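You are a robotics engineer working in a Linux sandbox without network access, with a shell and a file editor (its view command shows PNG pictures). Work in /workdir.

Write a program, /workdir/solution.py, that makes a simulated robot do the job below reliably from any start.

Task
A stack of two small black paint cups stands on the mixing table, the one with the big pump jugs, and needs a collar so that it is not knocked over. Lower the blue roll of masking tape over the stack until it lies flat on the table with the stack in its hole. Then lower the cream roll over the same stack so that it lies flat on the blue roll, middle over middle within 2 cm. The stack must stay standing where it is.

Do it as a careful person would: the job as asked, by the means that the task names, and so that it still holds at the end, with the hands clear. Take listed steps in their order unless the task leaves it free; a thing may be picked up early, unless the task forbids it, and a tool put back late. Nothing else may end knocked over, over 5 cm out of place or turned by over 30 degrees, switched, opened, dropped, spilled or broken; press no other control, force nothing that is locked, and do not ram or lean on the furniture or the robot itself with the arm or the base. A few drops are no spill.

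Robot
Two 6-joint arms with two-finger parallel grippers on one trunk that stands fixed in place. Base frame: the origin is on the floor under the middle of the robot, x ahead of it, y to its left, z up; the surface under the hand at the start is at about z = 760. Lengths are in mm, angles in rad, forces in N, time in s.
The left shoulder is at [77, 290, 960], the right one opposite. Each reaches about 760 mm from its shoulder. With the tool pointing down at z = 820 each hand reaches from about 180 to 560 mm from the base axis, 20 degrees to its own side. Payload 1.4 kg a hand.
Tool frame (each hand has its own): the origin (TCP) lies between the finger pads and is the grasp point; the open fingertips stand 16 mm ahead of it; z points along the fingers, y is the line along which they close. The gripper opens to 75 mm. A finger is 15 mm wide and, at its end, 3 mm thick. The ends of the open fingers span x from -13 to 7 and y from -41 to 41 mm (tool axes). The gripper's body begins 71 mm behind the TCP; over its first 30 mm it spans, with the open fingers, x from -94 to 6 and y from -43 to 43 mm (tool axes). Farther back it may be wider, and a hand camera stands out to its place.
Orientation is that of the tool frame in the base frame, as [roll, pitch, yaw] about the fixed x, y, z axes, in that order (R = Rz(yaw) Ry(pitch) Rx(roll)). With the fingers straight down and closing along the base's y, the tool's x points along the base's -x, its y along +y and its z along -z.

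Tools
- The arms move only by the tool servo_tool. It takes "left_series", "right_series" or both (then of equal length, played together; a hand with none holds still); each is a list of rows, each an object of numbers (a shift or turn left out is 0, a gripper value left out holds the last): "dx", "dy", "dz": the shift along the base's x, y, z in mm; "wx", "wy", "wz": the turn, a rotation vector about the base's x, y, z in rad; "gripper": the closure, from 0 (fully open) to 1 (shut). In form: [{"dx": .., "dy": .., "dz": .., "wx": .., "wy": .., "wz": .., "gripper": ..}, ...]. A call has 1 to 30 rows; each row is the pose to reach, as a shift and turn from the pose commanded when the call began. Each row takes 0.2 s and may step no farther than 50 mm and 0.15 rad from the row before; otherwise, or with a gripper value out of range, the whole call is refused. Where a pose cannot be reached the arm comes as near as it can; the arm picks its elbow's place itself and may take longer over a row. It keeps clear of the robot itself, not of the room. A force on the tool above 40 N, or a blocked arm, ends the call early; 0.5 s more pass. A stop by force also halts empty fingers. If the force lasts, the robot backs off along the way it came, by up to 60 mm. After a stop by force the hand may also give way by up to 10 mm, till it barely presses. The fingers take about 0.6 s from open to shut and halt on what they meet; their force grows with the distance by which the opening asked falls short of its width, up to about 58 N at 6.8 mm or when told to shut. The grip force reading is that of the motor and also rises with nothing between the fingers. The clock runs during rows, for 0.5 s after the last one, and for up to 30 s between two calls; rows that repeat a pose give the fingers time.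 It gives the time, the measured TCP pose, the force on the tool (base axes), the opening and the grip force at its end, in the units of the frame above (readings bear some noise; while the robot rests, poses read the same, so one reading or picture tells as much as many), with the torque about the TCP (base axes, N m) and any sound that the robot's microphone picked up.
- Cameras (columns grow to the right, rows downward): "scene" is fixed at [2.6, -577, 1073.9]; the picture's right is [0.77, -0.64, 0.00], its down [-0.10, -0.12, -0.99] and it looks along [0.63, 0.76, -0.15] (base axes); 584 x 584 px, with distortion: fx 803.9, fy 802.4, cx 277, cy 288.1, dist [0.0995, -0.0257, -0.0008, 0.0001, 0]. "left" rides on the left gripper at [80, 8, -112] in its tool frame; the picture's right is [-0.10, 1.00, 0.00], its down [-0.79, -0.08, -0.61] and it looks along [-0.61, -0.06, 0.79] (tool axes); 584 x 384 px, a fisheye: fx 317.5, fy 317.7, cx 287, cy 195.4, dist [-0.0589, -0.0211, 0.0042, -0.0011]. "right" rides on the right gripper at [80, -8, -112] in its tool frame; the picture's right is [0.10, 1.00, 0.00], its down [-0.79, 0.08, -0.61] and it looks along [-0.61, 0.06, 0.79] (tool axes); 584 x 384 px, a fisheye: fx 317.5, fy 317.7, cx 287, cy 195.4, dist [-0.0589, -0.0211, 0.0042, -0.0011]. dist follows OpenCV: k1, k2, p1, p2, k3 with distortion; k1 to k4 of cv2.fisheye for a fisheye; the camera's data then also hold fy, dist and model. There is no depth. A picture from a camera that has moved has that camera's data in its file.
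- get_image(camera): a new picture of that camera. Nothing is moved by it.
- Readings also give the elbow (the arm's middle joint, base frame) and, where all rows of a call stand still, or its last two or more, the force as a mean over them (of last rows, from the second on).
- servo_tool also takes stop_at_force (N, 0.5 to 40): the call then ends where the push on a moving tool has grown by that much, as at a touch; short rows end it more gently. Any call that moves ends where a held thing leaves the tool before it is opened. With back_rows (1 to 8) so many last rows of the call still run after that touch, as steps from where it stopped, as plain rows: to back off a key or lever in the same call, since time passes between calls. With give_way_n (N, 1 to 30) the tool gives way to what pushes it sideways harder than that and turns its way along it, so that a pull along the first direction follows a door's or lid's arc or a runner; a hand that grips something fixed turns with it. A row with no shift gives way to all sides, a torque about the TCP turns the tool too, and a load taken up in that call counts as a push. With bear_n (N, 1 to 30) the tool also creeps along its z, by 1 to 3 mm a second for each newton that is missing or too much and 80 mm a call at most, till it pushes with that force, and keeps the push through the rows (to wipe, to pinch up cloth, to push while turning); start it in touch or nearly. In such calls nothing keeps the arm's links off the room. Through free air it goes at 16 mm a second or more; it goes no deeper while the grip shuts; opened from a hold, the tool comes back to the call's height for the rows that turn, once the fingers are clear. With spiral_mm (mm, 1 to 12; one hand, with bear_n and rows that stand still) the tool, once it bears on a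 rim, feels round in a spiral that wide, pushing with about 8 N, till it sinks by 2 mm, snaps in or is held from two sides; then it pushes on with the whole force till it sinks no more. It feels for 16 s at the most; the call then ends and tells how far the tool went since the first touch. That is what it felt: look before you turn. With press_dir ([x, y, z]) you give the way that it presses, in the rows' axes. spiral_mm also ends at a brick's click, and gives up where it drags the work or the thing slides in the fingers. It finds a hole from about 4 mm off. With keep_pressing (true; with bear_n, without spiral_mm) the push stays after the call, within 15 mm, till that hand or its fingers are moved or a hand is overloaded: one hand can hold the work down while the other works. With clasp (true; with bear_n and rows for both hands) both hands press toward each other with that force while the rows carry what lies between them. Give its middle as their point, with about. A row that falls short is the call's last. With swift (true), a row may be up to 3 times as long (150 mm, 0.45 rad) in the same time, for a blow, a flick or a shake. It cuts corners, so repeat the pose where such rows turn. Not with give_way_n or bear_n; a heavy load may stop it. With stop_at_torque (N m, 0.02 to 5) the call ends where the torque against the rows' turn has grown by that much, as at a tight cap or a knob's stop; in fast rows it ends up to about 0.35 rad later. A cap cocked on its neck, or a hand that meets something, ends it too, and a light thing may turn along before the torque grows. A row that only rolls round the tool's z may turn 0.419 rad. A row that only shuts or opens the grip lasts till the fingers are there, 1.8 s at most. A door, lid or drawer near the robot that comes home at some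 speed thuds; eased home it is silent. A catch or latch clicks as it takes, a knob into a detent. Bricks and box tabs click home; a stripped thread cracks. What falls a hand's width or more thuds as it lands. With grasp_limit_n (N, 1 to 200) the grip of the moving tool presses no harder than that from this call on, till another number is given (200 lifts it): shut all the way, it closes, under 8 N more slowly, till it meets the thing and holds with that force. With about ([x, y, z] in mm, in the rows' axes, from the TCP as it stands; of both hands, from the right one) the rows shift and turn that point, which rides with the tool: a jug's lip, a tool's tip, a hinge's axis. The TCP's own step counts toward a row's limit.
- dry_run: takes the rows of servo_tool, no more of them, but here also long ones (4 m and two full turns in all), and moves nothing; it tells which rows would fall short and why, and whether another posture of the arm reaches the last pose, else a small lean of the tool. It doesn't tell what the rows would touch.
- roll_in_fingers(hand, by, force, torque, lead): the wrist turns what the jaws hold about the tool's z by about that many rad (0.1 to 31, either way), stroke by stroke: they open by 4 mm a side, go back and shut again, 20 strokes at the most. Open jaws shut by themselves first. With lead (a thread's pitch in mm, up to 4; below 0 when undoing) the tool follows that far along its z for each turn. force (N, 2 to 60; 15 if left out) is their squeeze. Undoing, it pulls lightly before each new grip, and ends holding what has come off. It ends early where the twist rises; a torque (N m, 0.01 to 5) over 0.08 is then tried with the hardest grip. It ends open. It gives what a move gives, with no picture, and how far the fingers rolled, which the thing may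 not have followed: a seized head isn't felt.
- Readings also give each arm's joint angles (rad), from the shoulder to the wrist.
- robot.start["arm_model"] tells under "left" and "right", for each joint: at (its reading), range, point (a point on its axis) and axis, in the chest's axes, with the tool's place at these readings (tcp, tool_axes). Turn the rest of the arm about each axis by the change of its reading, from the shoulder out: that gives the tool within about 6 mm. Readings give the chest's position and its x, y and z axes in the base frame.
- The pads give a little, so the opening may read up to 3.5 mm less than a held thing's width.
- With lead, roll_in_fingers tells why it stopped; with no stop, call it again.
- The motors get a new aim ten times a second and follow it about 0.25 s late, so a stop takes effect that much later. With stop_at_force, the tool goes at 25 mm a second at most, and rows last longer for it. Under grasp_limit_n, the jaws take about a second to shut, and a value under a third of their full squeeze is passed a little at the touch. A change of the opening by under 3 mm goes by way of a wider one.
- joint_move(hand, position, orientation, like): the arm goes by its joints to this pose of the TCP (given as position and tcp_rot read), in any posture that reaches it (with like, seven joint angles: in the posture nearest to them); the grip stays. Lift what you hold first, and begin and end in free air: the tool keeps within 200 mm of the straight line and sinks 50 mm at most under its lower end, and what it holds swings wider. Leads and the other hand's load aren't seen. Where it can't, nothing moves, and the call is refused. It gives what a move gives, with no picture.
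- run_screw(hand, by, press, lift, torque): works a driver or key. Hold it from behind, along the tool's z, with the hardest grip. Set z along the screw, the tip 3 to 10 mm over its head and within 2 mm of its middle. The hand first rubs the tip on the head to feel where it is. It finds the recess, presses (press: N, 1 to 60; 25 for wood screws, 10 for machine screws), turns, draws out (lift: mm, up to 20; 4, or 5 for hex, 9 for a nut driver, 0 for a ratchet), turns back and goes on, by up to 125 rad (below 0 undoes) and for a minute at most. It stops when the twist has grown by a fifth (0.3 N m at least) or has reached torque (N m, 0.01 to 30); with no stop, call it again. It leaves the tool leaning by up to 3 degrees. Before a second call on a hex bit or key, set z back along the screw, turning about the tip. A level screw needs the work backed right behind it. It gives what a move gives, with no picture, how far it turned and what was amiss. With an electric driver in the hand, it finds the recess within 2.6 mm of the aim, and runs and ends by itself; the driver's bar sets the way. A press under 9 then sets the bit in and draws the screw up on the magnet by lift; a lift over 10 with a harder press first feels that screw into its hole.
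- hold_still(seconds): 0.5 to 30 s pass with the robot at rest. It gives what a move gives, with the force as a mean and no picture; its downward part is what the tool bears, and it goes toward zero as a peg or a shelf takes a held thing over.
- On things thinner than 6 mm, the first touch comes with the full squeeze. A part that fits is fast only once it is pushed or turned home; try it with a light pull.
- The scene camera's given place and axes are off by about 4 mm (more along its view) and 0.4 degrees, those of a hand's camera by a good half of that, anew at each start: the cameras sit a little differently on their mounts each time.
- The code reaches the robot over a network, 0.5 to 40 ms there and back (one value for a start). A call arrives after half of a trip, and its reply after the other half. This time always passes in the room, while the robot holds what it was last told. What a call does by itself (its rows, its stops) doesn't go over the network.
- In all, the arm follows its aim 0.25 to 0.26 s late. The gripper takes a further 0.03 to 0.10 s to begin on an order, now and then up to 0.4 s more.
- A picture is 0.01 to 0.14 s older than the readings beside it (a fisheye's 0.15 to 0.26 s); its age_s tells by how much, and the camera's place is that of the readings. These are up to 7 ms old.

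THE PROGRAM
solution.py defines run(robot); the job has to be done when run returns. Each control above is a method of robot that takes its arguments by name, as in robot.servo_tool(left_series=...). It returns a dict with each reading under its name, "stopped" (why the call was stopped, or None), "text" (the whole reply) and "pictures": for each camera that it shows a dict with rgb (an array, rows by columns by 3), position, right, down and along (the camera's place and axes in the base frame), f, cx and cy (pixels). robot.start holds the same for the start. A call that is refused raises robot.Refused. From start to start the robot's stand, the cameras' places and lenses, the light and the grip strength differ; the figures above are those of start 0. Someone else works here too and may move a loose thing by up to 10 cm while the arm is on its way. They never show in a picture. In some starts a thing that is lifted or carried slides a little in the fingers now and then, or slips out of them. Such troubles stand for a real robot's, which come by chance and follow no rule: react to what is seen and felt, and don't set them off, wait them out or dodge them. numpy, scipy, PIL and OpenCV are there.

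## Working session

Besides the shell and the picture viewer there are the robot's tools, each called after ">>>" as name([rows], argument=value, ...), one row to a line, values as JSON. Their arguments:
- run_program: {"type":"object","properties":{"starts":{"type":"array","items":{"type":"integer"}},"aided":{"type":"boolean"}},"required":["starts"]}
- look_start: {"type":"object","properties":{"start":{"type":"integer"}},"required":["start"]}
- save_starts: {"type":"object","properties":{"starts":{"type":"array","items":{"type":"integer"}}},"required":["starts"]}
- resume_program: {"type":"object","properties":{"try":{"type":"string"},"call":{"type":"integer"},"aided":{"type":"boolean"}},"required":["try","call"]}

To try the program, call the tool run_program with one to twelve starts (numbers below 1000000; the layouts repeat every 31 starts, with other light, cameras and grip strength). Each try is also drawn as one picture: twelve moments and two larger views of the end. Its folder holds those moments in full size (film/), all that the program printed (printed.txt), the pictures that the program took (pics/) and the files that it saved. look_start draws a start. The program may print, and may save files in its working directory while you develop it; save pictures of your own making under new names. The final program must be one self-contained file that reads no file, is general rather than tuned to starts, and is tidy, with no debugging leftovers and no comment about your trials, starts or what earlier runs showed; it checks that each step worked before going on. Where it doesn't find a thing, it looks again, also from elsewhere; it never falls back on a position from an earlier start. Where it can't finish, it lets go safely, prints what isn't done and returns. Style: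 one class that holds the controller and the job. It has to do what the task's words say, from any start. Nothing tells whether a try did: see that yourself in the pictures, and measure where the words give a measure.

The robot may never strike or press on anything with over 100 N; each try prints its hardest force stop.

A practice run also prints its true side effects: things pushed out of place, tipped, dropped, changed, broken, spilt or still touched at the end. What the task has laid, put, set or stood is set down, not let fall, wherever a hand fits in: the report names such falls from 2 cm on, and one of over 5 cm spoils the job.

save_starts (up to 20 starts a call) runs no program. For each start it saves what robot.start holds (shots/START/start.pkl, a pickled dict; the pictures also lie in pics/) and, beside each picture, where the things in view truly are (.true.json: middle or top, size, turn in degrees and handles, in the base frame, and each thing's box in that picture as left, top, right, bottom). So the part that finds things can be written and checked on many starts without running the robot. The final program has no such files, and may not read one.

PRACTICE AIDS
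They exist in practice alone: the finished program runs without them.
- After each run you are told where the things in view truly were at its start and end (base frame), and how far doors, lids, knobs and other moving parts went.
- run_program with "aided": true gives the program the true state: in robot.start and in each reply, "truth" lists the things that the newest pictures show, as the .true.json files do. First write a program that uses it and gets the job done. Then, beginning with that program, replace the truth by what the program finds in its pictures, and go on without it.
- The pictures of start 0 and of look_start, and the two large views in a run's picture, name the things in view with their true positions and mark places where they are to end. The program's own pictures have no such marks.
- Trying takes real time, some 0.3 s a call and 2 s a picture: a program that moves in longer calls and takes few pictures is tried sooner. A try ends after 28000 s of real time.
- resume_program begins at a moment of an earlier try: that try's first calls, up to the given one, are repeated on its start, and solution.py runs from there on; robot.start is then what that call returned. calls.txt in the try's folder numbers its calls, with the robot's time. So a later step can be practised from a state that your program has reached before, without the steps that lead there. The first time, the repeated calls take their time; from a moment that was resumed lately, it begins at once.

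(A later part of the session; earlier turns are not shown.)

>>> run_program(starts=[0,1,2,3,4,5], aided=true)

```text
start 0: the program ran to its end; ended at 123 s after 100 calls; force stops 0; side effects: none; picture: runs/007_start0/film.png
truly, at the start (base frame, mm): masking tape middle [590.0, -10.0, 788.0], turned -90.0 degrees; mixing table top [665.0, -531.0, 760.0], turned -90.0 degrees; masking tape middle [620.0, 110.0, 788.0], turned -90.0 degrees; cup lid middle [440.0, -100.0, 809.0], turned -90.0 degrees; small cup of olive paint middle [440.0, -100.0, 796.0], turned -90.0 degrees; cup lid middle [440.0, -100.0, 784.0], turned -90.0 degrees; small cup of olive paint middle [440.0, -100.0, 771.0], turned -90.0 degrees; wide brush middle [583.0, -164.0, 873.0], turned -2.0 degrees; round brush middle [633.0, -137.0, 872.0], turned -122.0 degrees; flat brush middle [631.0, -194.0, 872.0], turned 119.0 degrees; brush pot middle [615.0, -165.0, 815.0], turned -90.0 degrees; small canvas middle [620.0, 50.0, 768.0], turned 0.0 degrees; stir stick middle [535.0, -390.0, 761.0], turned -88.0 degrees; mixing cup of coral paint middle [600.0, -360.0, 775.0], turned 67.0 degrees; mixing cup of blue paint middle [660.0, -280.0, 775.0], turned -12.0 degrees
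truly, at the end (base frame, mm): masking tape middle [445.0, -94.0, 772.0], turned -121.0 degrees; mixing table top [665.0, -531.0, 760.0], turned -90.0 degrees; masking tape middle [442.0, -107.0, 797.0], turned -100.0 degrees; cup lid middle [446.0, -103.0, 809.0], turned -87.0 degrees; small cup of olive paint middle [446.0, -103.0, 796.0], turned -87.0 degrees; stir stick middle [535.0, -390.0, 761.0], turned -88.0 degrees; wide brush middle [583.0, -164.0, 873.0], turned -2.0 degrees; mixing cup of coral paint middle [600.0, -360.0, 775.0], turned 67.0 degrees; flat brush middle [631.0, -194.0, 872.0], turned 119.0 degrees; brush pot middle [615.0, -165.0, 815.0], turned -90.0 degrees; round brush middle [633.0, -137.0, 872.0], turned -122.0 degrees; mixing cup of blue paint middle [660.0, -280.0, 775.0], turned -12.0 degrees; mixing cup of white paint middle [595.0, -520.0, 775.0], turned 179.0 degrees; mixing cup of yellow paint middle [655.0, -440.0, 775.0], turned -26.0 degrees
Done.

start 1: the program ran to its end; ended at 232 s after 178 calls; force stops 0; side effects: cup olive/cap was pushed out of place; brush yellow was pushed out of place; cup olive was pushed out of place; cup olive/cap came off; cup olive is still touched; masking tape is still touched; picture: runs/007_start1/film.png
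truly, at the start (base frame, mm): masking tape middle [540.0, -60.0, 788.0], turned -90.0 degrees; mixing table top [615.0, -581.0, 760.0], turned -90.0 degrees; masking tape middle [570.0, 60.0, 788.0], turned -90.0 degrees; cup lid middle [390.0, -150.0, 809.0], turned -90.0 degrees; small cup of olive paint middle [390.0, -150.0, 796.0], turned -90.0 degrees; cup lid middle [390.0, -150.0, 784.0], turned -90.0 degrees; small cup of olive paint middle [390.0, -150.0, 771.0], turned -90.0 degrees; wide brush middle [533.0, -214.0, 873.0], turned -2.0 degrees; round brush middle [583.0, -187.0, 872.0], turned -122.0 degrees; flat brush middle [581.0, -244.0, 872.0], turned 119.0 degrees; brush pot middle [565.0, -215.0, 815.0], turned -90.0 degrees; small canvas middle [570.0, 0.0, 768.0], turned 0.0 degrees; stir stick middle [485.0, -440.0, 761.0], turned -88.0 degrees; mixing cup of blue paint middle [610.0, -330.0, 775.0], turned -12.0 degrees; mixing cup of coral paint middle [550.0, -410.0, 775.0], turned 67.0 degrees; spare cup of pink paint middle [705.0, -265.0, 775.0], turned -111.0 degrees
truly, at the end (base frame, mm): masking tape middle [550.0, -405.0, 809.0], turned -155.0 degrees; mixing table top [615.0, -581.0, 760.0], turned -90.0 degrees; masking tape middle [570.0, 60.0, 788.0], turned -90.0 degrees; small cup of olive paint middle [553.0, -389.0, 803.0], turned -152.0 degrees; small cup of olive paint middle [553.0, -414.0, 830.0], turned -116.0 degrees; cup lid middle [546.0, -416.0, 819.0], turned -129.0 degrees; cup lid middle [553.0, -412.0, 843.0], turned -116.0 degrees; mixing cup of coral paint middle [550.0, -410.0, 775.0], turned 67.0 degrees; mixing cup of blue paint middle [610.0, -330.0, 775.0], turned -12.0 degrees; stir stick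 middle [485.0, -440.0, 761.0], turned -88.0 degrees; wide brush middle [596.0, -242.0, 858.0], turned 120.0 degrees; flat brush middle [611.0, -242.0, 872.0], turned 142.0 degrees; brush pot middle [586.0, -221.0, 815.0], turned -68.0 degrees; mixing cup of yellow paint middle [605.0, -490.0, 775.0], turned -26.0 degrees; cup lid middle [705.0, -265.0, 791.0], turned -111.0 degrees; spare cup of pink paint middle [705.0, -265.0, 775.0], turned -111.0 degrees
pick failed
No hand can reach the blue roll where it lies.
pick failed
pick failed
lay failed

start 2: the program ran to its end; ended at 127 s after 100 calls; force stops 0; side effects: none; picture: runs/007_start2/film.png
truly, at the start (base frame, mm): masking tape middle [540.0, -10.0, 788.0], turned -90.0 degrees; mixing table top [615.0, -531.0, 760.0], turned -90.0 degrees; masking tape middle [570.0, 110.0, 788.0], turned -90.0 degrees; cup lid middle [390.0, -100.0, 809.0], turned -90.0 degrees; small cup of olive paint middle [390.0, -100.0, 796.0], turned -90.0 degrees; cup lid middle [390.0, -100.0, 784.0], turned -90.0 degrees; small cup of olive paint middle [390.0, -100.0, 771.0], turned -90.0 degrees; wide brush middle [533.0, -164.0, 873.0], turned -2.0 degrees; round brush middle [583.0, -137.0, 872.0], turned -122.0 degrees; flat brush middle [581.0, -194.0, 872.0], turned 119.0 degrees; brush pot middle [565.0, -165.0, 815.0], turned -90.0 degrees; small canvas middle [570.0, 50.0, 768.0], turned 0.0 degrees; stir stick middle [485.0, -390.0, 761.0], turned -88.0 degrees; mixing cup of blue paint middle [610.0, -280.0, 775.0], turned -12.0 degrees; mixing cup of coral paint middle [550.0, -360.0, 775.0], turned 67.0 degrees; cup lid middle [715.0, -130.0, 791.0], turned -167.0 degrees
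truly, at the end (base frame, mm): masking tape middle [381.0, -100.0, 772.0], turned -92.0 degrees; mixing table top [615.0, -531.0, 760.0], turned -90.0 degrees; masking tape middle [392.0, -103.0, 797.0], turned -123.0 degrees; cup lid middle [393.0, -107.0, 809.0], turned -87.0 degrees; small cup of olive paint middle [393.0, -107.0, 796.0], turned -87.0 degrees; stir stick middle [485.0, -390.0, 761.0], turned -88.0 degrees; wide brush middle [533.0, -164.0, 873.0], turned -2.0 degrees; mixing cup of coral paint middle [550.0, -360.0, 775.0], turned 67.0 degrees; flat brush middle [581.0, -194.0, 872.0], turned 119.0 degrees; brush pot middle [565.0, -165.0, 815.0], turned -90.0 degrees; round brush middle [583.0, -137.0, 872.0], turned -122.0 degrees; mixing cup of blue paint middle [610.0, -280.0, 775.0], turned -12.0 degrees; mixing cup of white paint middle [545.0, -520.0, 775.0], turned 179.0 degrees; mixing cup of yellow paint middle [605.0, -440.0, 775.0], turned -26.0 degrees; small canvas middle [570.0, 50.0, 768.0], turned 0.0 degrees; cup lid middle [700.0, 308.0, 791.0], turned -132.0 degrees
Done.

start 3: the program ran to its end; ended at 170 s after 120 calls; force stops 0; side effects: cup olive tipped; cup olive was pushed out of place; brush red was pushed out of place; cup olive was pushed out of place; brush yellow was pushed out of place; masking tape is still touched; picture: runs/007_start3/film.png
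truly, at the start (base frame, mm): masking tape middle [590.0, -10.0, 788.0], turned -90.0 degrees; mixing table top [665.0, -531.0, 760.0], turned -90.0 degrees; masking tape middle [620.0, 110.0, 788.0], turned -90.0 degrees; cup lid middle [440.0, -100.0, 809.0], turned -90.0 degrees; small cup of olive paint middle [440.0, -100.0, 796.0], turned -90.0 degrees; cup lid middle [440.0, -100.0, 784.0], turned -90.0 degrees; small cup of olive paint middle [440.0, -100.0, 771.0], turned -90.0 degrees; wide brush middle [583.0, -164.0, 873.0], turned -2.0 degrees; round brush middle [633.0, -137.0, 872.0], turned -122.0 degrees; flat brush middle [631.0, -194.0, 872.0], turned 119.0 degrees; brush pot middle [615.0, -165.0, 815.0], turned -90.0 degrees; small canvas middle [620.0, 50.0, 768.0], turned 0.0 degrees; stir stick middle [535.0, -390.0, 761.0], turned -88.0 degrees; mixing cup of coral paint middle [600.0, -360.0, 775.0], turned 67.0 degrees; mixing cup of blue paint middle [660.0, -280.0, 775.0], turned -12.0 degrees
truly, at the end (base frame, mm): masking tape middle [592.0, -356.0, 814.0], turned -109.0 degrees; mixing table top [665.0, -531.0, 760.0], turned -90.0 degrees; masking tape middle [620.0, 110.0, 788.0], turned -90.0 degrees; mixing cup of coral paint middle [600.0, -360.0, 775.0], turned 67.0 degrees; mixing cup of blue paint middle [660.0, -280.0, 775.0], turned -12.0 degrees; stir stick middle [535.0, -390.0, 761.0], turned -88.0 degrees; wide brush middle [628.0, -191.0, 859.0], turned 99.0 degrees; brush pot middle [630.0, -169.0, 815.0], turned -71.0 degrees; round brush middle [660.0, -170.0, 863.0], turned 130.0 degrees; mixing cup of yellow paint middle [655.0, -440.0, 775.0], turned -26.0 degrees; flat brush middle [642.0, -159.0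, 873.0], turned -131.0 degrees; cup lid middle [755.0, -215.0, 791.0], turned -111.0 degrees; spare cup of pink paint middle [755.0, -215.0, 775.0], turned -111.0 degrees; mixing cup of white paint middle [595.0, -520.0, 775.0], turned 179.0 degrees; small cup of olive paint middle [440.0, -136.0, 782.0], turned -84.0 degrees; cup lid middle [445.0, -125.0, 787.0], turned -84.0 degrees
No hand can reach the blue roll where it lies.
pick failed
No hand can reach the blue roll where it lies.
pick failed
lay failed

start 4: the program ran to its end; ended at 225 s after 168 calls; force stops 0; side effects: cup olive was pushed out of place; cup olive was pushed out of place; cup olive/cap is still touched; masking tape is still touched; picture: runs/007_start4/film.png
truly, at the start (base frame, mm): masking tape middle [540.0, -60.0, 788.0], turned -90.0 degrees; mixing table top [615.0, -581.0, 760.0], turned -90.0 degrees; masking tape middle [570.0, 60.0, 788.0], turned -90.0 degrees; cup lid middle [390.0, -150.0, 809.0], turned -90.0 degrees; small cup of olive paint middle [390.0, -150.0, 796.0], turned -90.0 degrees; cup lid middle [390.0, -150.0, 784.0], turned -90.0 degrees; small cup of olive paint middle [390.0, -150.0, 771.0], turned -90.0 degrees; wide brush middle [533.0, -214.0, 873.0], turned -2.0 degrees; round brush middle [583.0, -187.0, 872.0], turned -122.0 degrees; flat brush middle [581.0, -244.0, 872.0], turned 119.0 degrees; brush pot middle [565.0, -215.0, 815.0], turned -90.0 degrees; small canvas middle [570.0, 0.0, 768.0], turned 0.0 degrees; stir stick middle [485.0, -440.0, 761.0], turned -88.0 degrees; mixing cup of blue paint middle [610.0, -330.0, 775.0], turned -12.0 degrees; mixing cup of coral paint middle [550.0, -410.0,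 775.0], turned 67.0 degrees; cup lid middle [699.0, 258.0, 791.0], turned -132.0 degrees
truly, at the end (base frame, mm): masking tape middle [377.0, -143.0, 772.0], turned -107.0 degrees; mixing table top [615.0, -581.0, 760.0], turned -90.0 degrees; masking tape middle [570.0, 60.0, 788.0], turned -90.0 degrees; cup lid middle [392.0, -155.0, 802.0], turned -89.0 degrees; small cup of olive paint middle [386.0, -151.0, 791.0], turned -89.0 degrees; cup lid middle [368.0, -141.0, 791.0], turned -87.0 degrees; small cup of olive paint middle [362.0, -138.0, 780.0], turned -86.0 degrees; wide brush middle [533.0, -214.0, 873.0], turned -2.0 degrees; brush pot middle [565.0, -215.0, 815.0], turned -90.0 degrees; round brush middle [582.0, -187.0, 872.0], turned -122.0 degrees; flat brush middle [581.0, -244.0, 872.0], turned 119.0 degrees; mixing cup of blue paint middle [610.0, -330.0, 775.0], turned -12.0 degrees; small canvas middle [570.0, 0.0, 768.0], turned 0.0 degrees; mixing cup of coral paint middle [550.0, -410.0, 775.0], turned 67.0 degrees; stir stick middle [485.0, -440.0, 761.0], turned -88.0 degrees; spare cup of teal paint middle [715.0, -180.0, 775.0], turned -167.0 degrees
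pick failed
pick failed
pick failed
pick failed
pick failed
pick failed
pick failed
pick failed
pick failed

start 5: the program ran to its end; ended at 42 s after 31 calls; force stops 0; side effects: none; picture: runs/007_start5/film.png
truly, at the start (base frame, mm): masking tape middle [540.0, -10.0, 788.0], turned -90.0 degrees; mixing table top [615.0, -531.0, 760.0], turned -90.0 degrees; masking tape middle [570.0, 110.0, 788.0], turned -90.0 degrees; cup lid middle [390.0, -100.0, 809.0], turned -90.0 degrees; small cup of olive paint middle [390.0, -100.0, 796.0], turned -90.0 degrees; cup lid middle [390.0, -100.0, 784.0], turned -90.0 degrees; small cup of olive paint middle [390.0, -100.0, 771.0], turned -90.0 degrees; wide brush middle [533.0, -164.0, 873.0], turned -2.0 degrees; round brush middle [583.0, -136.0, 872.0], turned -122.0 degrees; flat brush middle [581.0, -194.0, 872.0], turned 119.0 degrees; brush pot middle [565.0, -165.0, 815.0], turned -90.0 degrees; small canvas middle [570.0, 50.0, 768.0], turned 0.0 degrees; stir stick middle [485.0, -390.0, 761.0], turned -88.0 degrees; mixing cup of blue paint middle [610.0, -280.0, 775.0], turned -12.0 degrees; mixing cup of coral paint middle [550.0, -360.0, 775.0], turned 67.0 degrees; portion cup middle [710.0, 120.0, 775.0], turned 139.0 degrees
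truly, at the end (base frame, mm): masking tape middle [540.0, -10.0, 788.0], turned -90.0 degrees; mixing table top [615.0, -531.0, 760.0], turned -90.0 degrees; masking tape middle [570.0, 110.0, 788.0], turned -90.0 degrees; cup lid middle [390.0, -100.0, 809.0], turned -90.0 degrees; small cup of olive paint middle [390.0, -100.0, 796.0], turned -90.0 degrees; cup lid middle [390.0, -100.0, 784.0], turned -90.0 degrees; stir stick middle [485.0, -390.0, 761.0], turned -88.0 degrees; small cup of olive paint middle [390.0, -100.0, 771.0], turned -90.0 degrees; wide brush middle [533.0, -164.0, 873.0], turned -2.0 degrees; mixing cup of coral paint middle [550.0, -360.0, 775.0], turned 67.0 degrees; flat brush middle [581.0, -194.0, 872.0], turned 119.0 degrees; brush pot middle [565.0, -165.0, 815.0], turned -90.0 degrees; round brush middle [583.0, -136.0, 872.0], turned -122.0 degrees; mixing cup of blue paint middle [610.0, -280.0, 775.0], turned -12.0 degrees; mixing cup of white paint middle [545.0, -520.0, 775.0], turned 179.0 degrees; mixing cup of yellow paint middle [605.0, -440.0, 775.0], turned -26.0 degrees
No hand can reach the blue roll where it lies.
pick failed
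No hand can reach the blue roll where it lies.
pick failed
No hand can reach the blue roll where it lies.
pick failed
No hand can reach the blue roll where it lies.
pick failed
No hand can reach the blue roll where it lies.
pick failed
No hand can reach the blue roll where it lies.
pick failed
No hand can reach the blue roll where it lies.
pick failed
No hand can reach the blue roll where it lies.
pick failed
No hand can reach the blue roll where it lies.
pick failed
No hand can reach the blue roll where it lies.
pick failed
```

```bash
cd /workdir; cat runs/007_start0/trace.txt | cut -c1-220
```

```text
  1 t3.6 l d[-23.1 158.9 -25.2] -> [280.9, 300.5, 941.2] w46.0 F[2 1 1] 
  1 t3.6 r d[-21.7 -157.7 -25.5] -> [280.2, -300.0, 940.6] w46.0 F[2 1 1] 
  2 LOOK scene B[595.1 -13.8 777.7]0.1d(0.80/1.00) S[447.3 -100.6 760.0](0.88/1.00) P(0.70/1.00)
  3 LOOK left B[600.7 -16.0 773.4]0.3d(0.76/0.72) C[603.6 125.2 786.5]0.9d(0.63/0.62) S[446.0 -108.9 759.9](0.95/1.00)
  4 LOOK right B[602.4 -11.2 773.6]0.4d(0.80/0.69) c[604.1 130.1 786.9]0.8d S[447.5 -104.3 759.7](0.94/0.77) P(0.90/0.45)
PLAN blue right side 1 head 58 lean 30 cost 5.0
  5 t13.6 r d[240.6 255.7 -45.3] -> [521.7, -46.8, 898.1] w46.0 F[-4 -3 -1] 
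  6 LOOK right B[599.0 -11.5 774.5]0.3d(0.94/0.98) c[603.2 128.4 787.2]0.8d(0.34/0.75) s[445.2 -104.7 759.8] P(0.85/0.35)
  7 t15.4 r d[30.8 61.2 -44.5] -> [553.2, 16.2, 856.4] w46.0 F[-7 -5 -0] 
  8 LOOK right B[598.8 -11.3 774.7]0.3d(0.93/0.89) c[603.3 128.4 787.4]0.8d(0.36/0.63) s[445.2 -104.5 759.8]
  9 t17.3 r d[-1.6 0.7 -18.0] -> [551.4, 16.8, 839.1] w46.0 F[2 -0 1] 
 10 LOOK right B[598.8 -11.3 774.7]0.3d(0.94/0.94) c[603.4 128.4 787.4]0.8d(0.36/0.54) s[445.1 -104.4 759.8]
 11 t19.2 r d[-0.5 0.4 -18.0] -> [551.4, 18.0, 822.8] w46.0 F[0 -1 1] 
 12 LOOK right B[598.8 -11.2 774.7]0.3d(0.93/0.92) c[603.4 128.4 787.4]0.8d(0.11/0.46) s[445.1 -104.4 759.8]
 13 t21.0 r d[-0.5 -0.3 -15.3] -> [550.8, 18.0, 807.1] w46.0 F[-2 -2 2] 
 14 LOOK right B[598.7 -11.3 774.7]0.3d(0.96/0.87) c[603.3 128.3 787.3]0.8d(0.22/0.25) s[445.1 -104.4 759.8]
 15 t22.8 r d[0.0 0.0 0.0] -> [551.5, 18.6, 807.3] w18.2 F[-4 -3 1] 
 16 t24.7 r d[0.0 0.0 55.3] -> [543.7, 13.9, 837.4] w18.2 F[-2 -2 -3] 
 17 t26.0 r d[5.6 3.4 25.3] -> [552.1, 18.8, 879.6] w18.2 F[-8 -4 -1] 
 18 LOOK right B*[599.6 -11.8 846.9]1.0d(0.89/0.84) c[603.3 128.3 787.3]0.8d(0.03/0.47) s[445.1 -104.4 759.8]
 19 t29.4 r d[-175.5 4.7 -11.9] -> [376.8, 23.8, 858.1] w18.2 F[3 3 -2] 
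 20 LOOK right B*[404.5 -28.6 827.5]2.4d(0.83/0.83) c[603.8 129.1 787.5]0.8d(0.32/0.20) S[445.6 -103.5 759.8](0.94/0.59) P(0.74/0.89)
 21 t31.2 r d[16.3 -33.1 -1.6] -> [391.8, -8.5, 858.2] w18.2 F[1 2 -1] 
 22 LOOK right B*[415.5 -59.8 829.5]1.2d(0.82/0.84) C[614.5 119.9 782.1]0.6d(0.63/0.23) S[444.8 -102.9 759.9](0.79/0.49) P(0.61/1.00)
 23 t33.2 r d[23.7 -40.2 -2.7] -> [414.5, -48.4, 855.4] w18.2 F[2 4 -2] 
 24 LOOK right B*[436.6 -97.2 827.7]1.6d(0.82/0.85) C[619.0 115.6 779.9]0.6d(0.76/0.39) s[444.0 -101.5 759.8](0.53/0.43) P(0.69/0.61)
 25 t35.0 r d[3.5 -0.6 -9.0] -> [419.2, -47.6, 853.6] w18.2 F[0 2 0] 
 26 LOOK right B*[441.1 -93.9 824.4]0.5d(0.76/0.83) C[619.1 115.0 778.8]0.5d(0.57/0.42) S[443.9 -101.2 759.9](0.61/0.44) P(0.63/0.61)
 27 t36.8 r d[0.3 -2.6 -9.0] -> [420.4, -50.5, 847.2] w18.2 F[0 1 2] 
 28 LOOK right B*[442.6 -95.6 818.4]0.2d(0.82/0.84) C[619.1 114.8 778.3]0.5d(0.69/0.40) S[443.8 -100.8 759.8](0.71/0.45) P(0.73/0.57)
 29 t38.5 r d[-0.7 -1.0 -9.0] -> [420.2, -51.0, 838.4] w18.2 F[-0 1 1] 
 30 LOOK right B*[442.3 -95.7 809.4]0.3d(0.84/0.84) C[619.1 114.8 778.1]0.5d(0.88/0.34) S[443.8 -100.6 759.8](0.83/0.36) P(0.74/0.58)
 31 t40.3 r d[-0.4 -0.6 -9.0] -> [419.4, -52.2, 829.0] w18.2 F[-1 1 1] 
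 32 LOOK right B*[442.3 -96.9 800.8]0.2d(0.77/0.76) C[619.4 114.3 777.7]0.6d(0.98/0.33) S[443.5 -100.8 759.7](0.97/0.34) P(0.79/0.58)
 33 t42.2 r d[-0.6 0.0 -9.0] -> [419.2, -52.2, 820.9] w18.2 F[-0 0 2] 
 34 LOOK right B*[441.8 -96.8 792.4]0.2d(0.80/0.75) C[619.4 114.3 777.5]0.6d(0.97/0.32) S[443.6 -100.7 759.8](0.84/0.37) P(0.93/0.56)
 35 t44.0 r d[-0.3 0.0 -9.0] -> [419.1, -52.1, 811.5] w18.2 F[0 -0 0] 
 36 LOOK right B*[441.0 -96.8 782.7]0.1d(0.82/0.76) C[619.2 114.6 778.1]0.6d(0.93/0.16) S[444.0 -100.4 759.8](0.72/0.51) P(0.81/0.59)
 37 t45.7 r d[0.5 0.3 -9.0] -> [418.8, -51.7, 802.1] w18.2 F[-0 0 0] 
 38 LOOK right B*[440.7 -96.6 773.4]0.2d(0.77/0.63) c[619.2 114.6 778.0]0.6d S[443.9 -100.3 759.8](0.71/0.51) P(0.74/0.67)
 39 t47.4 r d[0.7 0.2 -9.0] -> [419.9, -52.0, 793.0] w18.2 F[-0 0 0] 
 40 LOOK right B*[442.0 -96.6 764.2]0.0d(0.87/0.57) c[619.4 114.5 777.6]0.6d S[443.9 -100.4 759.8](0.82/0.55) P(0.67/0.68)
 41 t49.0 r d[-0.1 0.2 -6.5] -> [422.0, -50.3, 790.7] w18.2 F[-2 -1 4] 
 42 LOOK right B*[444.5 -94.5 762.0]0.6d(0.87/0.58) c[619.5 114.4 777.4]0.7d S[443.8 -100.4 759.8](0.81/0.53) P(0.67/0.68)
 43 t50.4 r d[-0.0 -0.0 -4.3] -> [421.9, -50.1, 790.5] w18.2 F[-2 0 6] 
 44 t51.5 r d[0.0 0.0 8.3] -> [422.0, -50.1, 791.0] w18.2 F[-1 -1 1] 
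 45 t53.1 r d[0.0 0.0 0.0] -> [421.9, -50.2, 790.9] w22.8 F[-2 -1 0] 
 46 t54.4 r d[0.0 0.0 25.0] -> [419.4, -52.7, 807.2] w22.8 F[-1 -0 -1] 
 47 t55.5 r d[1.8 1.8 8.6] -> [420.3, -51.0, 814.7] w22.8 F[0 0 -4] 
 48 t57.4 r d[0.0 0.0 57.0] -> [421.1, -51.0, 871.4] w22.8 F[1 1 -2] 
 49 LOOK right B[444.8 -93.9 761.9]0.4d(0.79/0.67) C[618.9 113.9 777.5]0.6d(0.78/0.46) s[443.6 -100.6 759.8](0.51/0.74) P(0.72/1.00)
 50 t59.2 r d[0.0 0.0 20.2] -> [421.6, -50.2, 891.6] w22.8 F[-0 1 -2] 
 51 t62.7 r d[-143.7 -250.3 40.4] -> [282.7, -300.6, 940.7] w46.2 F[-1 1 1] 
 52 LOOK scene B[445.8 -94.3 760.7]0.3d(0.80/0.76) c[618.6 114.2 777.2]0.6d(0.38/1.00) s[443.1 -100.3 759.7](0.36/0.70) P(0.68/1.00)
 53 LOOK left B[446.1 -94.1 759.7]0.2d(0.91/0.77) C[619.3 113.8 777.6]0.6d(0.70/0.63) S[442.4 -101.0 760.3](0.68/0.70)
 54 LOOK right B[446.1 -94.1 759.6]0.3d(0.84/0.78) c[619.4 113.7 777.9]0.6d s[442.4 -101.0 760.3](0.51/0.52) P(0.90/0.52)
PLAN cream left side -1 head -38 lean 33 cost 1.2
 55 t70.9 l d[252.8 -180.8 -38.6] -> [532.6, 120.6, 904.5] w46.0 F[-5 2 -1] 
 56 LOOK left B[446.1 -94.2 759.5]0.2d(0.95/0.77) C[620.2 113.1 777.8]0.5d(0.77/1.00) s[442.4 -101.1 760.2](0.54/0.88) P(0.85/0.69)
 57 t73.1 l d[58.5 -46.7 -53.1] -> [592.1, 73.5, 853.8] w46.0 F[0 -0 1] 
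 58 LOOK left B[445.8 -94.0 759.3]0.1d(0.97/0.43) C[621.0 112.7 777.6]0.5d(0.81/0.91) S[443.1 -101.5 760.3](0.59/0.39) P(0.73/0.74)
 59 t75.3 l d[-0.8 -2.6 -18.0] -> [592.4, 70.6, 839.0] w46.0 F[-0 1 3] 
 60 LOOK left B[445.7 -94.0 759.1]0.1d(0.95/0.43) C[621.1 112.8 777.7]0.5d(0.74/0.91) S[443.3 -101.7 760.4](0.60/0.36) P(0.90/0.55)
 61 t77.4 l d[-0.9 -0.6 -18.0] -> [592.4, 69.5, 822.2] w46.0 F[-1 1 2] 
 62 LOOK left B[445.6 -94.0 759.0]0.1d(0.98/0.42) C[621.2 112.8 777.7]0.5d(0.67/0.93) S[443.4 -101.7 760.4](0.72/0.33) P(0.91/0.48)
 63 t79.6 l d[-1.0 0.1 -17.6] -> [591.5, 69.3, 803.2] w46.0 F[1 -0 2] 
 64 LOOK left B[445.5 -94.1 759.0]0.1d(0.98/0.44) C[621.3 112.8 777.8]0.5d(0.66/0.88) S[443.6 -101.8 760.3](0.74/0.33) P(0.89/0.42)
 65 t81.8 l d[0.0 0.0 0.0] -> [591.1, 69.4, 801.0] w17.7 F[1 -0 2] 
 66 t83.7 l d[0.0 0.0 52.2] -> [582.9, 72.9, 829.4] w17.7 F[6 -2 -3] 
 67 t85.0 l d[5.7 -2.5 23.6] -> [590.4, 69.6, 863.5] w17.7 F[-6 3 -3] 
 68 LOOK left B[445.4 -93.9 759.0]0.1d(0.97/0.44) C*[621.4 113.0 840.7]2.3d(0.86/0.82) S[443.7 -101.9 760.4](0.64/0.44) P(0.71/0.98)
 69 t91.2 l d[-251.7 -267.7 -12.8] -> [341.2, -199.0, 857.3] w17.7 F[1 0 -1] 
 70 LOOK left B[445.5 -93.2 759.5]0.2d(0.71/0.37) C*[378.8 -160.2 827.5]1.4d(0.87/0.80) S[443.4 -103.9 759.9](0.68/0.44)
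 71 t93.0 l d[27.7 25.3 6.6] -> [366.5, -171.8, 850.8] w17.7 F[3 -7 -1] 
 72 LOOK left B[445.7 -93.5 759.8]0.3d(0.86/0.46) C*[403.0 -135.2 821.6]2.2d(0.87/0.81) S[443.1 -103.4 759.6](0.66/0.35) P(0.47/0.65)
 73 t94.9 l d[33.1 34.5 0.0] -> [398.7, -137.8, 851.2] w17.7 F[3 -6 -2] 
 74 LOOK left B[445.7 -93.5 759.9]0.2d(0.92/0.39) C*[434.2 -101.6 821.6]2.3d(0.82/0.83) s[443.1 -103.4 759.6] P(0.59/0.50)
 75 t96.5 l d[4.2 -2.2 0.0] -> [401.7, -140.3, 851.8] w17.7 F[1 -2 -2] 
 76 LOOK left B[445.8 -93.7 759.9]0.3d(0.94/0.41) C*[437.6 -105.2 822.3]1.1d(0.81/0.83) S[443.1 -103.3 759.6](0.67/0.19)
 77 t98.2 l d[2.1 0.1 -9.0] -> [404.3, -141.1, 846.7] w17.7 F[2 -3 -1] 
 78 LOOK left B[445.7 -93.8 759.9]0.3d(0.89/0.42) C*[440.5 -106.5 817.1]0.2d(0.81/0.81) S[443.2 -103.2 759.6](0.69/0.19) P(0.56/0.45)
 79 t100.0 l d[0.4 0.8 -9.0] -> [405.8, -141.1, 842.9] w17.7 F[0 -2 -1] 
 80 LOOK left B[445.8 -94.0 760.1]0.3d(0.91/0.40) C*[442.3 -106.8 813.5]0.6d(0.84/0.82) S[443.1 -103.2 759.5](0.69/0.20) P(0.62/0.40)
 81 t101.7 l d[-0.9 0.9 -9.0] -> [405.3, -141.1, 838.2] w17.7 F[-3 3 -0] 
 82 LOOK left B[445.7 -94.0 759.9]0.3d(0.90/0.38) C*[441.9 -106.7 808.6]0.8d(0.85/0.82) S[443.2 -103.1 759.7](0.68/0.30) P(0.67/0.34)
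 83 t103.5 l d[-0.5 0.9 -9.0] -> [404.8, -140.4, 829.9] w17.7 F[-2 2 0] 
 84 LOOK left B[445.7 -94.0 759.8]0.3d(0.92/0.33) C*[441.3 -105.7 800.0]0.4d(0.83/0.75) S[443.2 -103.1 759.8](0.87/0.27) P(0.89/0.20)
 85 t105.2 l d[-0.0 0.2 -9.0] -> [404.8, -140.0, 822.8] w17.7 F[1 0 2] 
 86 LOOK left B[445.7 -93.9 759.8]0.3d(0.89/0.25) C*[441.3 -105.2 793.1]0.3d(0.91/0.73) S[443.2 -103.2 759.8](0.70/0.32) P(0.88/0.21)
 87 t106.9 l d[-0.1 -0.2 -9.0] -> [405.3, -141.0, 815.2] w17.7 F[-0 -1 3] 
 88 LOOK left B[445.8 -93.9 759.9]0.3d(0.83/0.30) C*[442.0 -106.0 785.8]0.3d(0.91/0.73) S[443.1 -103.2 759.8](0.65/0.41) P(0.92/0.21)
 89 t108.5 l d[-0.0 0.0 -3.0] -> [405.3, -141.8, 814.7] w17.7 F[-4 6 3] 
 90 t109.7 l d[0.0 0.0 3.9] -> [405.9, -141.7, 815.3] w17.7 F[-3 2 2] 
 91 t111.0 l d[0.0 0.0 0.0] -> [406.2, -141.6, 815.3] w22.7 F[-1 1 0] 
 92 t112.3 l d[0.0 0.0 25.0] -> [403.9, -138.1, 823.6] w22.7 F[-0 1 -3] 
 93 t113.4 l d[1.7 -2.5 16.5] -> [406.8, -141.3, 841.0] w22.7 F[-0 0 -2] 
 94 t114.9 l d[0.0 0.0 35.3] -> [407.8, -142.1, 875.7] w22.7 F[-0 0 -2] 
 95 LOOK left b[445.9 -94.4 760.0]0.3d C[442.4 -105.8 785.9]0.8d(0.96/0.79) s[443.2 -103.7 759.8](0.53/0.57) P(0.76/0.98)
 96 t116.6 l d[0.0 0.0 20.5] -> [407.5, -141.8, 896.2] w22.7 F[0 -0 -2] 
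 97 t121.7 l d[-130.3 443.1 31.5] -> [280.6, 300.8, 939.7] w45.7 F[1 -1 -0] 
 98 LOOK scene B[445.3 -94.2 759.7]0.3d(0.85/0.33) C[443.0 -107.2 784.5]0.4d(0.90/0.93) S[441.8 -103.0 759.6](0.58/0.38) P(0.67/1.00)
 99 LOOK left b[445.3 -94.2 759.7]0.3d(0.40/0.65) c[443.0 -107.2 784.5]0.4d(0.24/0.63) s[441.8 -103.0 759.6](0.55/0.45)
100 LOOK right B[445.3 -94.0 759.9]0.3d(0.82/0.31) C[442.6 -107.4 784.6]0.4d(0.80/0.75) s[442.0 -102.9 759.6](0.44/0.29) P(0.92/0.48)
!! Done.
```

```bash
cd /workdir; head -90 runs/007_start1/trace.txt | cut -c1-220; echo; head -16 runs/007_start5/trace.txt| cut -c1-220
```

```text
  1 t3.6 l d[15.0 239.5 -25.8] -> [281.1, 299.9, 939.9] w46.0 F[1 -1 1] 
  1 t3.6 r d[-66.7 -113.0 -25.0] -> [280.4, -300.0, 941.2] w46.2 F[-0 1 1] 
  2 LOOK scene B[539.1 -60.5 772.8]0.2d(0.93/1.00) C[570.7 61.3 774.9]0.1d(0.95/0.87) S[391.5 -148.9 759.9](0.84/1.00) P(0.74/0.78)
  3 LOOK left B[536.4 -57.8 771.4]0.2d(0.68/0.17) c[568.7 64.2 774.1]0.1d(0.06/1.00) s[390.4 -144.3 759.9](0.27/1.00) P(1.00/0.26)
  4 LOOK right b[537.2 -56.4 770.0]0.1d(0.14/0.80) c[569.6 65.6 772.9]0.0d(0.28/0.25) S[394.0 -140.1 760.1](0.58/0.92) P(0.47/0.55)
PLAN blue right side 1 head 37 lean 27 cost 0.5
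  5 t11.2 r d[170.7 238.6 -44.8] -> [450.9, -62.8, 897.7] w46.2 F[-3 -3 -1] 
  6 LOOK right B[538.8 -58.0 770.3]0.2d(0.93/0.98) C[567.9 62.1 769.5]0.2d(0.84/0.77) s[396.5 -140.5 760.4] P(0.64/0.52)
  7 t13.0 r d[59.1 32.7 -50.8] -> [509.6, -29.9, 848.8] w46.2 F[-4 -4 -0] 
  8 LOOK right B[539.0 -57.8 770.2]0.2d(0.93/0.91) C[568.1 62.3 769.7]0.2d(0.82/0.72) s[396.8 -140.2 760.4] P(0.44/0.19)
  9 t15.0 r d[-0.0 1.2 -18.0] -> [511.3, -27.9, 833.3] w46.2 F[-2 -2 1] 
 10 LOOK right B[539.0 -57.8 770.1]0.2d(0.92/0.91) C[568.0 62.3 769.7]0.2d(0.82/0.62) s[396.8 -140.2 760.4]
 11 t16.9 r d[-1.3 -0.1 -18.0] -> [510.1, -27.6, 816.3] w46.2 F[0 -0 1] 
 12 LOOK right B[539.0 -57.8 770.1]0.2d(0.88/0.91) C[567.9 62.3 769.8]0.2d(0.80/0.56) s[396.7 -140.2 760.4]
 13 t18.6 r d[-0.6 -0.4 -15.1] -> [510.1, -27.1, 800.7] w46.2 F[-0 0 3] 
 14 LOOK right B[539.0 -57.7 770.1]0.2d(0.90/0.87) C[567.9 62.3 769.9]0.2d(0.76/0.49) s[396.7 -140.2 760.4]
 15 t20.4 r d[0.0 0.0 0.0] -> [509.5, -27.7, 798.2] w17.0 F[1 -0 2] 
 16 t22.3 r d[0.0 0.0 59.9] -> [503.1, -31.8, 837.5] w17.2 F[-0 0 -4] 
 17 t23.7 r d[4.6 2.9 20.6] -> [508.6, -28.4, 861.7] w17.2 F[-2 -2 -2] 
 18 LOOK right B*[535.6 -60.7 833.0]1.9d(0.87/0.82) C[567.9 62.5 769.8]0.1d(0.80/0.45) s[396.7 -140.1 760.4] P(0.56/0.20)
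 19 t27.2 r d[-174.8 2.6 -9.9] -> [336.6, -24.3, 857.6] w17.2 F[4 2 -2] 
 20 LOOK right B*[356.0 -56.3 830.8]2.0d(0.91/0.83) C[567.2 62.9 772.8]0.3d(0.71/0.41) S[390.9 -145.0 760.0](0.71/0.70) P(0.77/0.80)
 21 t30.4 r d[11.6 -45.9 -2.4] -> [344.8, -69.3, 856.0] w17.2 F[4 4 -2] 
 22 LOOK right B*[363.3 -101.1 831.5]1.4d(0.80/0.81) C[567.3 62.9 774.0]0.4d(0.71/0.24) S[389.4 -146.0 759.7](0.70/0.54) P(0.58/1.00)
 23 t32.4 r d[18.9 -41.8 -2.2] -> [364.9, -110.4, 854.2] w17.2 F[3 3 -2] 
 24 LOOK right B*[382.9 -142.3 831.3]0.9d(0.79/0.82) C[567.3 63.1 774.2]0.5d(0.58/0.38) s[389.0 -146.0 759.6](0.53/0.42) P(0.63/0.62)
 25 t34.1 r d[2.4 0.1 -9.0] -> [367.8, -109.3, 851.3] w17.2 F[-0 -0 -0] 
 26 LOOK right B*[387.1 -140.6 828.9]0.7d(0.77/0.81) C[567.6 63.4 774.1]0.5d(0.65/0.39) S[389.4 -145.6 759.7](0.57/0.43) P(0.71/0.60)
 27 t35.9 r d[0.4 -0.5 -9.0] -> [367.0, -109.4, 840.8] w17.2 F[-4 -1 0] 
 28 LOOK right B*[386.4 -140.3 820.5]0.7d(0.81/0.81) C[567.9 63.4 774.4]0.5d(0.81/0.36) S[389.6 -145.9 759.5](0.63/0.40) P(0.70/0.56)
 29 t37.7 r d[1.0 -0.9 -9.0] -> [369.7, -110.7, 833.1] w17.2 F[0 -0 1] 
 30 LOOK right B*[388.3 -142.3 812.4]0.3d(0.83/0.83) C[568.0 63.7 774.6]0.5d(0.94/0.28) S[390.1 -145.6 759.4](0.86/0.38) P(0.70/0.54)
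 31 t39.5 r d[-0.2 0.5 -9.0] -> [369.8, -111.0, 823.8] w17.2 F[-1 1 1] 
 32 LOOK right B*[389.0 -142.9 803.3]0.2d(0.81/0.82) C[567.7 63.6 774.5]0.6d(0.79/0.23) S[389.6 -145.7 759.4](0.90/0.37) P(0.72/0.54)
 33 t41.3 r d[-0.9 0.9 -9.0] -> [369.3, -110.2, 815.2] w17.2 F[0 -1 1] 
 34 LOOK right B*[388.2 -142.2 794.8]0.3d(0.80/0.73) c[567.7 63.6 774.6]0.6d S[389.7 -145.6 759.3](0.87/0.36) P(0.65/0.54)
 35 t43.0 r d[-0.3 0.5 -9.0] -> [368.9, -109.4, 807.3] w17.2 F[0 -0 0] 
 36 LOOK right B*[387.4 -142.1 786.9]0.2d(0.79/0.72) c[567.7 63.7 774.7]0.6d S[389.7 -145.4 759.3](0.86/0.51) P(0.85/0.55)
 37 t44.7 r d[0.3 0.5 -9.0] -> [369.1, -109.1, 798.0] w17.2 F[0 0 1] 
 38 LOOK right B*[387.3 -142.1 777.7]0.2d(0.71/0.74) c[567.7 63.8 774.8]0.6d S[389.7 -145.2 759.3](0.78/0.52) P(0.79/0.63)
 39 t46.4 r d[0.4 0.7 -9.0] -> [370.1, -108.5, 789.2] w17.2 F[1 -0 1] 
 40 LOOK right B*[387.9 -141.3 769.1]0.1d(0.86/0.56) c[567.6 63.8 774.8]0.6d S[389.7 -145.2 759.3](0.73/0.52) P(0.65/0.69)
 41 t48.1 r d[-0.2 0.1 -9.0] -> [370.3, -108.6, 781.4] w17.2 F[-0 -1 3] 
 42 LOOK right B*[388.0 -141.2 761.2]0.2d(0.89/0.57) c[567.6 63.8 774.8]0.6d S[389.6 -145.3 759.3](0.80/0.58) P(0.68/0.60)
 43 t49.6 r d[-0.0 0.0 -4.0] -> [370.4, -108.6, 781.2] w17.2 F[-1 -0 5] 
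 44 t50.7 r d[0.0 0.0 5.0] -> [370.4, -108.5, 781.3] w17.2 F[-0 -1 2] 
 45 t52.2 r d[0.0 0.0 0.0] -> [371.4, -108.2, 781.2] w22.1 F[0 0 1] 
 46 t53.5 r d[0.0 0.0 25.0] -> [368.3, -110.3, 798.5] w22.1 F[-1 -1 -3] 
 47 t54.6 r d[2.1 1.4 7.8] -> [370.7, -109.0, 806.0] w22.1 F[0 -0 -3] 
 48 t56.6 r d[0.0 0.0 59.9] -> [371.5, -108.6, 865.7] w22.1 F[-0 -1 -1] 
 49 LOOK right B[388.3 -141.3 760.5]0.2d(0.81/0.63) C[567.3 64.1 774.9]0.7d(0.79/0.41) s[389.4 -144.8 759.4](0.25/1.00) P(0.80/0.92)
 50 t58.3 r d[0.0 0.0 20.3] -> [371.6, -108.2, 886.7] w22.1 F[1 -0 -2] 
 51 t61.0 r d[-93.3 -193.0 47.7] -> [279.3, -299.3, 937.1] w46.0 F[1 1 -3] 
 52 LOOK scene B[388.7 -141.7 759.4]0.3d(0.94/0.77) C[566.6 64.3 774.7]0.7d(0.94/0.88) s[388.5 -144.9 759.3](0.45/0.64) P(0.83/0.77)
 53 LOOK left B[390.2 -144.0 759.8]0.6d(0.80/0.77) C[568.3 62.9 774.3]0.7d(0.67/1.00) S[388.3 -101.9 759.7](0.67/0.56) P(1.00/0.27)
 54 LOOK right B[390.0 -143.8 760.0]0.4d(0.79/0.81) C[568.2 62.6 774.2]0.7d(0.92/0.34) s[388.1 -102.1 759.6](0.19/0.64) P(0.80/0.52)
PLAN blue right side -1 head 15 lean 30 cost 0.9
 55 t67.6 r d[50.0 89.2 -60.4] -> [325.2, -213.2, 877.8] w46.0 F[-2 -2 -1] 
 56 LOOK right B[389.4 -144.1 760.0]0.4d(0.71/0.81) C[567.7 62.2 774.2]0.7d(0.76/0.50) s[387.5 -102.3 759.6](0.30/0.71) P(0.78/0.61)
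 57 t69.8 r d[69.0 15.1 -53.2] -> [393.7, -195.1, 826.0] w46.0 F[-4 -0 0] 
 58 LOOK right B[389.3 -144.1 760.0]0.4d(0.73/0.78) C[567.8 62.2 774.2]0.7d(0.83/0.55) s[387.4 -102.2 759.6](0.21/0.81) P(0.83/0.45)
 59 t72.0 r d[3.7 -0.9 -18.0] -> [409.1, -191.6, 820.8] w46.0 F[-5 -1 6] 
 60 LOOK right B[389.3 -144.0 760.0]0.4d(0.64/0.75) C[567.9 62.2 774.2]0.7d(0.82/0.66) s[387.5 -102.1 759.6](0.30/0.78) P(0.78/0.51)
 61 t74.1 r d[-6.8 -3.4 -15.6] -> [422.0, -188.8, 818.7] w46.0 F[-2 -0 10]  | heard: pop
 62 LOOK right B[400.1 -143.1 759.7]0.4d(0.64/0.74) C[568.2 62.3 774.2]0.7d(0.78/0.87) s[388.0 -102.4 759.7](0.11/0.76) P(0.77/0.56)
 63 t77.7 r d[-8.4 -4.6 -14.5] -> [417.7, -197.3, 797.0] w46.1 F[2 1 6] 
 64 LOOK right B[393.3 -123.6 760.0]0.4d(0.64/0.70) C[568.3 62.5 774.4]0.8d(0.80/0.66) s[388.2 -102.3 759.7](0.26/0.76) P(0.71/0.41)
 65 t81.3 r d[-11.2 15.3 -0.0] -> [411.8, -187.0, 797.4] w45.9 F[3 -3 4] 
 66 LOOK right B[387.5 -113.9 760.0]0.5d(0.68/0.67) C[568.4 62.6 774.6]0.7d(0.81/0.56) s[388.4 -102.4 759.7](0.21/0.70) P(0.75/0.43)
!! pick failed
 67 t85.6 r d[0.0 0.0 87.4] -> [374.1, -192.5, 860.1] w46.2 F[1 -0 -2] 
 68 t87.2 r d[26.0 3.7 25.0] -> [400.1, -184.4, 890.3] w46.2 F[-4 1 -1] 
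 69 t89.5 r d[-122.3 -114.5 49.4] -> [283.1, -300.5, 941.4] w46.2 F[2 2 -0] 
 70 LOOK scene B[382.6 -113.1 762.8]0.5d(0.81/0.89) C[569.1 61.7 774.9]0.7d(0.93/0.88) s[388.4 -103.0 759.7](0.47/0.53) P(0.82/0.77)
 71 LOOK left b[382.8 -113.1 762.7]0.5d(0.85/0.70) C[569.5 61.9 774.7]0.7d(0.69/1.00) s[388.6 -103.1 759.7](1.00/0.39) P(0.97/0.28)
 72 LOOK right B[381.2 -114.6 761.8]0.4d(0.74/0.79) C[569.4 60.7 774.8]0.7d(0.93/0.30) s[388.0 -103.5 759.7](0.51/0.56) P(0.79/0.70)
 73 t96.3 l d[48.0 -136.3 40.8] -> [327.0, 166.0, 980.2] w46.0 F[-4 1 -2] 
 74 LOOK left B[378.7 -115.5 761.4]0.4d(0.92/0.78) C[569.8 61.6 774.9]0.6d(0.83/0.76) s[388.3 -103.4 759.7](0.54/0.68) P(1.00/0.16)
 75 t100.3 l d[-48.0 136.3 -40.8] -> [281.1, 300.0, 940.6] w46.0 F[1 -1 1] 
 76 t102.6 r d[41.2 129.8 42.5] -> [320.5, -171.9, 982.5] w46.2 F[-3 -3 -1] 
 77 LOOK right B[378.3 -115.8 761.3]0.5d(0.79/0.82) C[569.8 61.6 775.0]0.6d(0.88/0.44) s[388.2 -103.4 759.7](0.49/1.00) P(0.69/0.69)
 78 t106.5 r d[-41.2 -129.8 -42.5] -> [281.0, -299.8, 941.3] w46.2 F[2 1 1] 
 79 t109.4 l d[97.9 4.7 51.9] -> [376.0, 305.1, 991.7] w46.0 F[-2 1 -2] 
 80 LOOK left B[377.8 -116.4 761.4]0.5d(0.80/0.36) C[570.5 61.8 774.9]0.6d(0.82/1.00) S[387.8 -102.7 759.7](0.59/0.33) P(0.73/1.00)
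 81 t112.6 l d[-97.9 -4.7 -51.9] -> [282.2, 300.6, 940.4] w46.0 F[3 0 1] 
!! No hand can reach the blue roll where it lies.
!! pick failed
 82 LOOK scene B[377.3 -115.9 761.3]0.4d(0.83/0.83) C[570.4 61.6 775.0]0.6d(0.92/0.88) s[387.5 -102.5 759.7](0.45/0.64) P(0.82/0.77)
 83 LOOK left B[376.3 -116.7 762.1]0.4d(0.75/0.81) C[570.3 61.9 775.6]0.6d(0.60/1.00) S[388.0 -143.6 759.5](0.97/0.46) P(1.00/0.27)
 84 LOOK right B[376.1 -116.7 762.0]0.4d(0.77/0.68) C[570.2 61.8 775.6]0.6d(0.95/0.32) s[387.7 -143.5 759.5](0.33/0.68) P(0.77/0.60)

  1 t3.6 l d[-37.3 199.8 -26.2] -> [280.9, 300.4, 940.2] w46.1 F[3 -1 3] 
  1 t3.6 r d[-33.1 -187.7 -25.6] -> [281.1, -300.0, 940.3] w46.2 F[3 1 2] 
  2 LOOK scene B[538.8 -8.9 778.1]0.3d(0.96/1.00) C[571.5 112.3 778.9]0.3d(0.89/1.00) S[381.4 -102.5 760.0](0.63/1.00)
  3 LOOK left B[540.2 -11.0 775.9]0.2d(0.77/0.45) C[572.0 110.1 776.7]0.2d(0.68/0.75) S[388.7 -102.6 759.9](0.95/1.00) P(0.54/0.49)
  4 LOOK right b[542.1 -9.3 775.6]0.2d c[573.6 111.7 776.3]0.1d S[391.1 -100.6 759.8](0.92/0.73) P(0.51/0.57)
!! No hand can reach the blue roll where it lies.
!! pick failed
  5 LOOK scene B[541.6 -9.4 775.8]0.2d(0.97/0.30) C[573.4 111.6 776.5]0.2d(0.88/1.00) S[390.6 -100.8 759.7](0.64/0.95)
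  6 LOOK left B[542.4 -9.1 775.9]0.2d(0.89/0.24) C[573.9 111.8 776.4]0.1d(0.72/0.75) S[391.1 -100.7 759.6](0.94/1.00) P(0.52/0.52)
  7 LOOK right b[542.8 -9.0 775.9]0.2d c[574.2 112.0 776.4]0.1d S[391.5 -100.5 759.5](0.85/0.73) P(0.51/0.57)
!! No hand can reach the blue roll where it lies.
!! pick failed
  8 LOOK scene B[542.6 -9.0 776.0]0.3d(0.97/0.31) C[574.1 111.9 776.5]0.1d(0.88/1.00) S[391.3 -100.6 759.5](0.62/0.93)
  9 LOOK left B[542.6 -9.2 776.1]0.3d(0.88/0.24) C[574.0 111.8 776.6]0.1d(0.71/0.76) S[391.0 -101.0 759.5](0.95/1.00)
 10 LOOK right b[542.9 -9.2 776.1]0.3d c[574.3 111.8 776.5]0.1d S[391.3 -100.9 759.4](0.89/0.73) P(0.45/0.57)
!! No hand can reach the blue roll where it lies.
```

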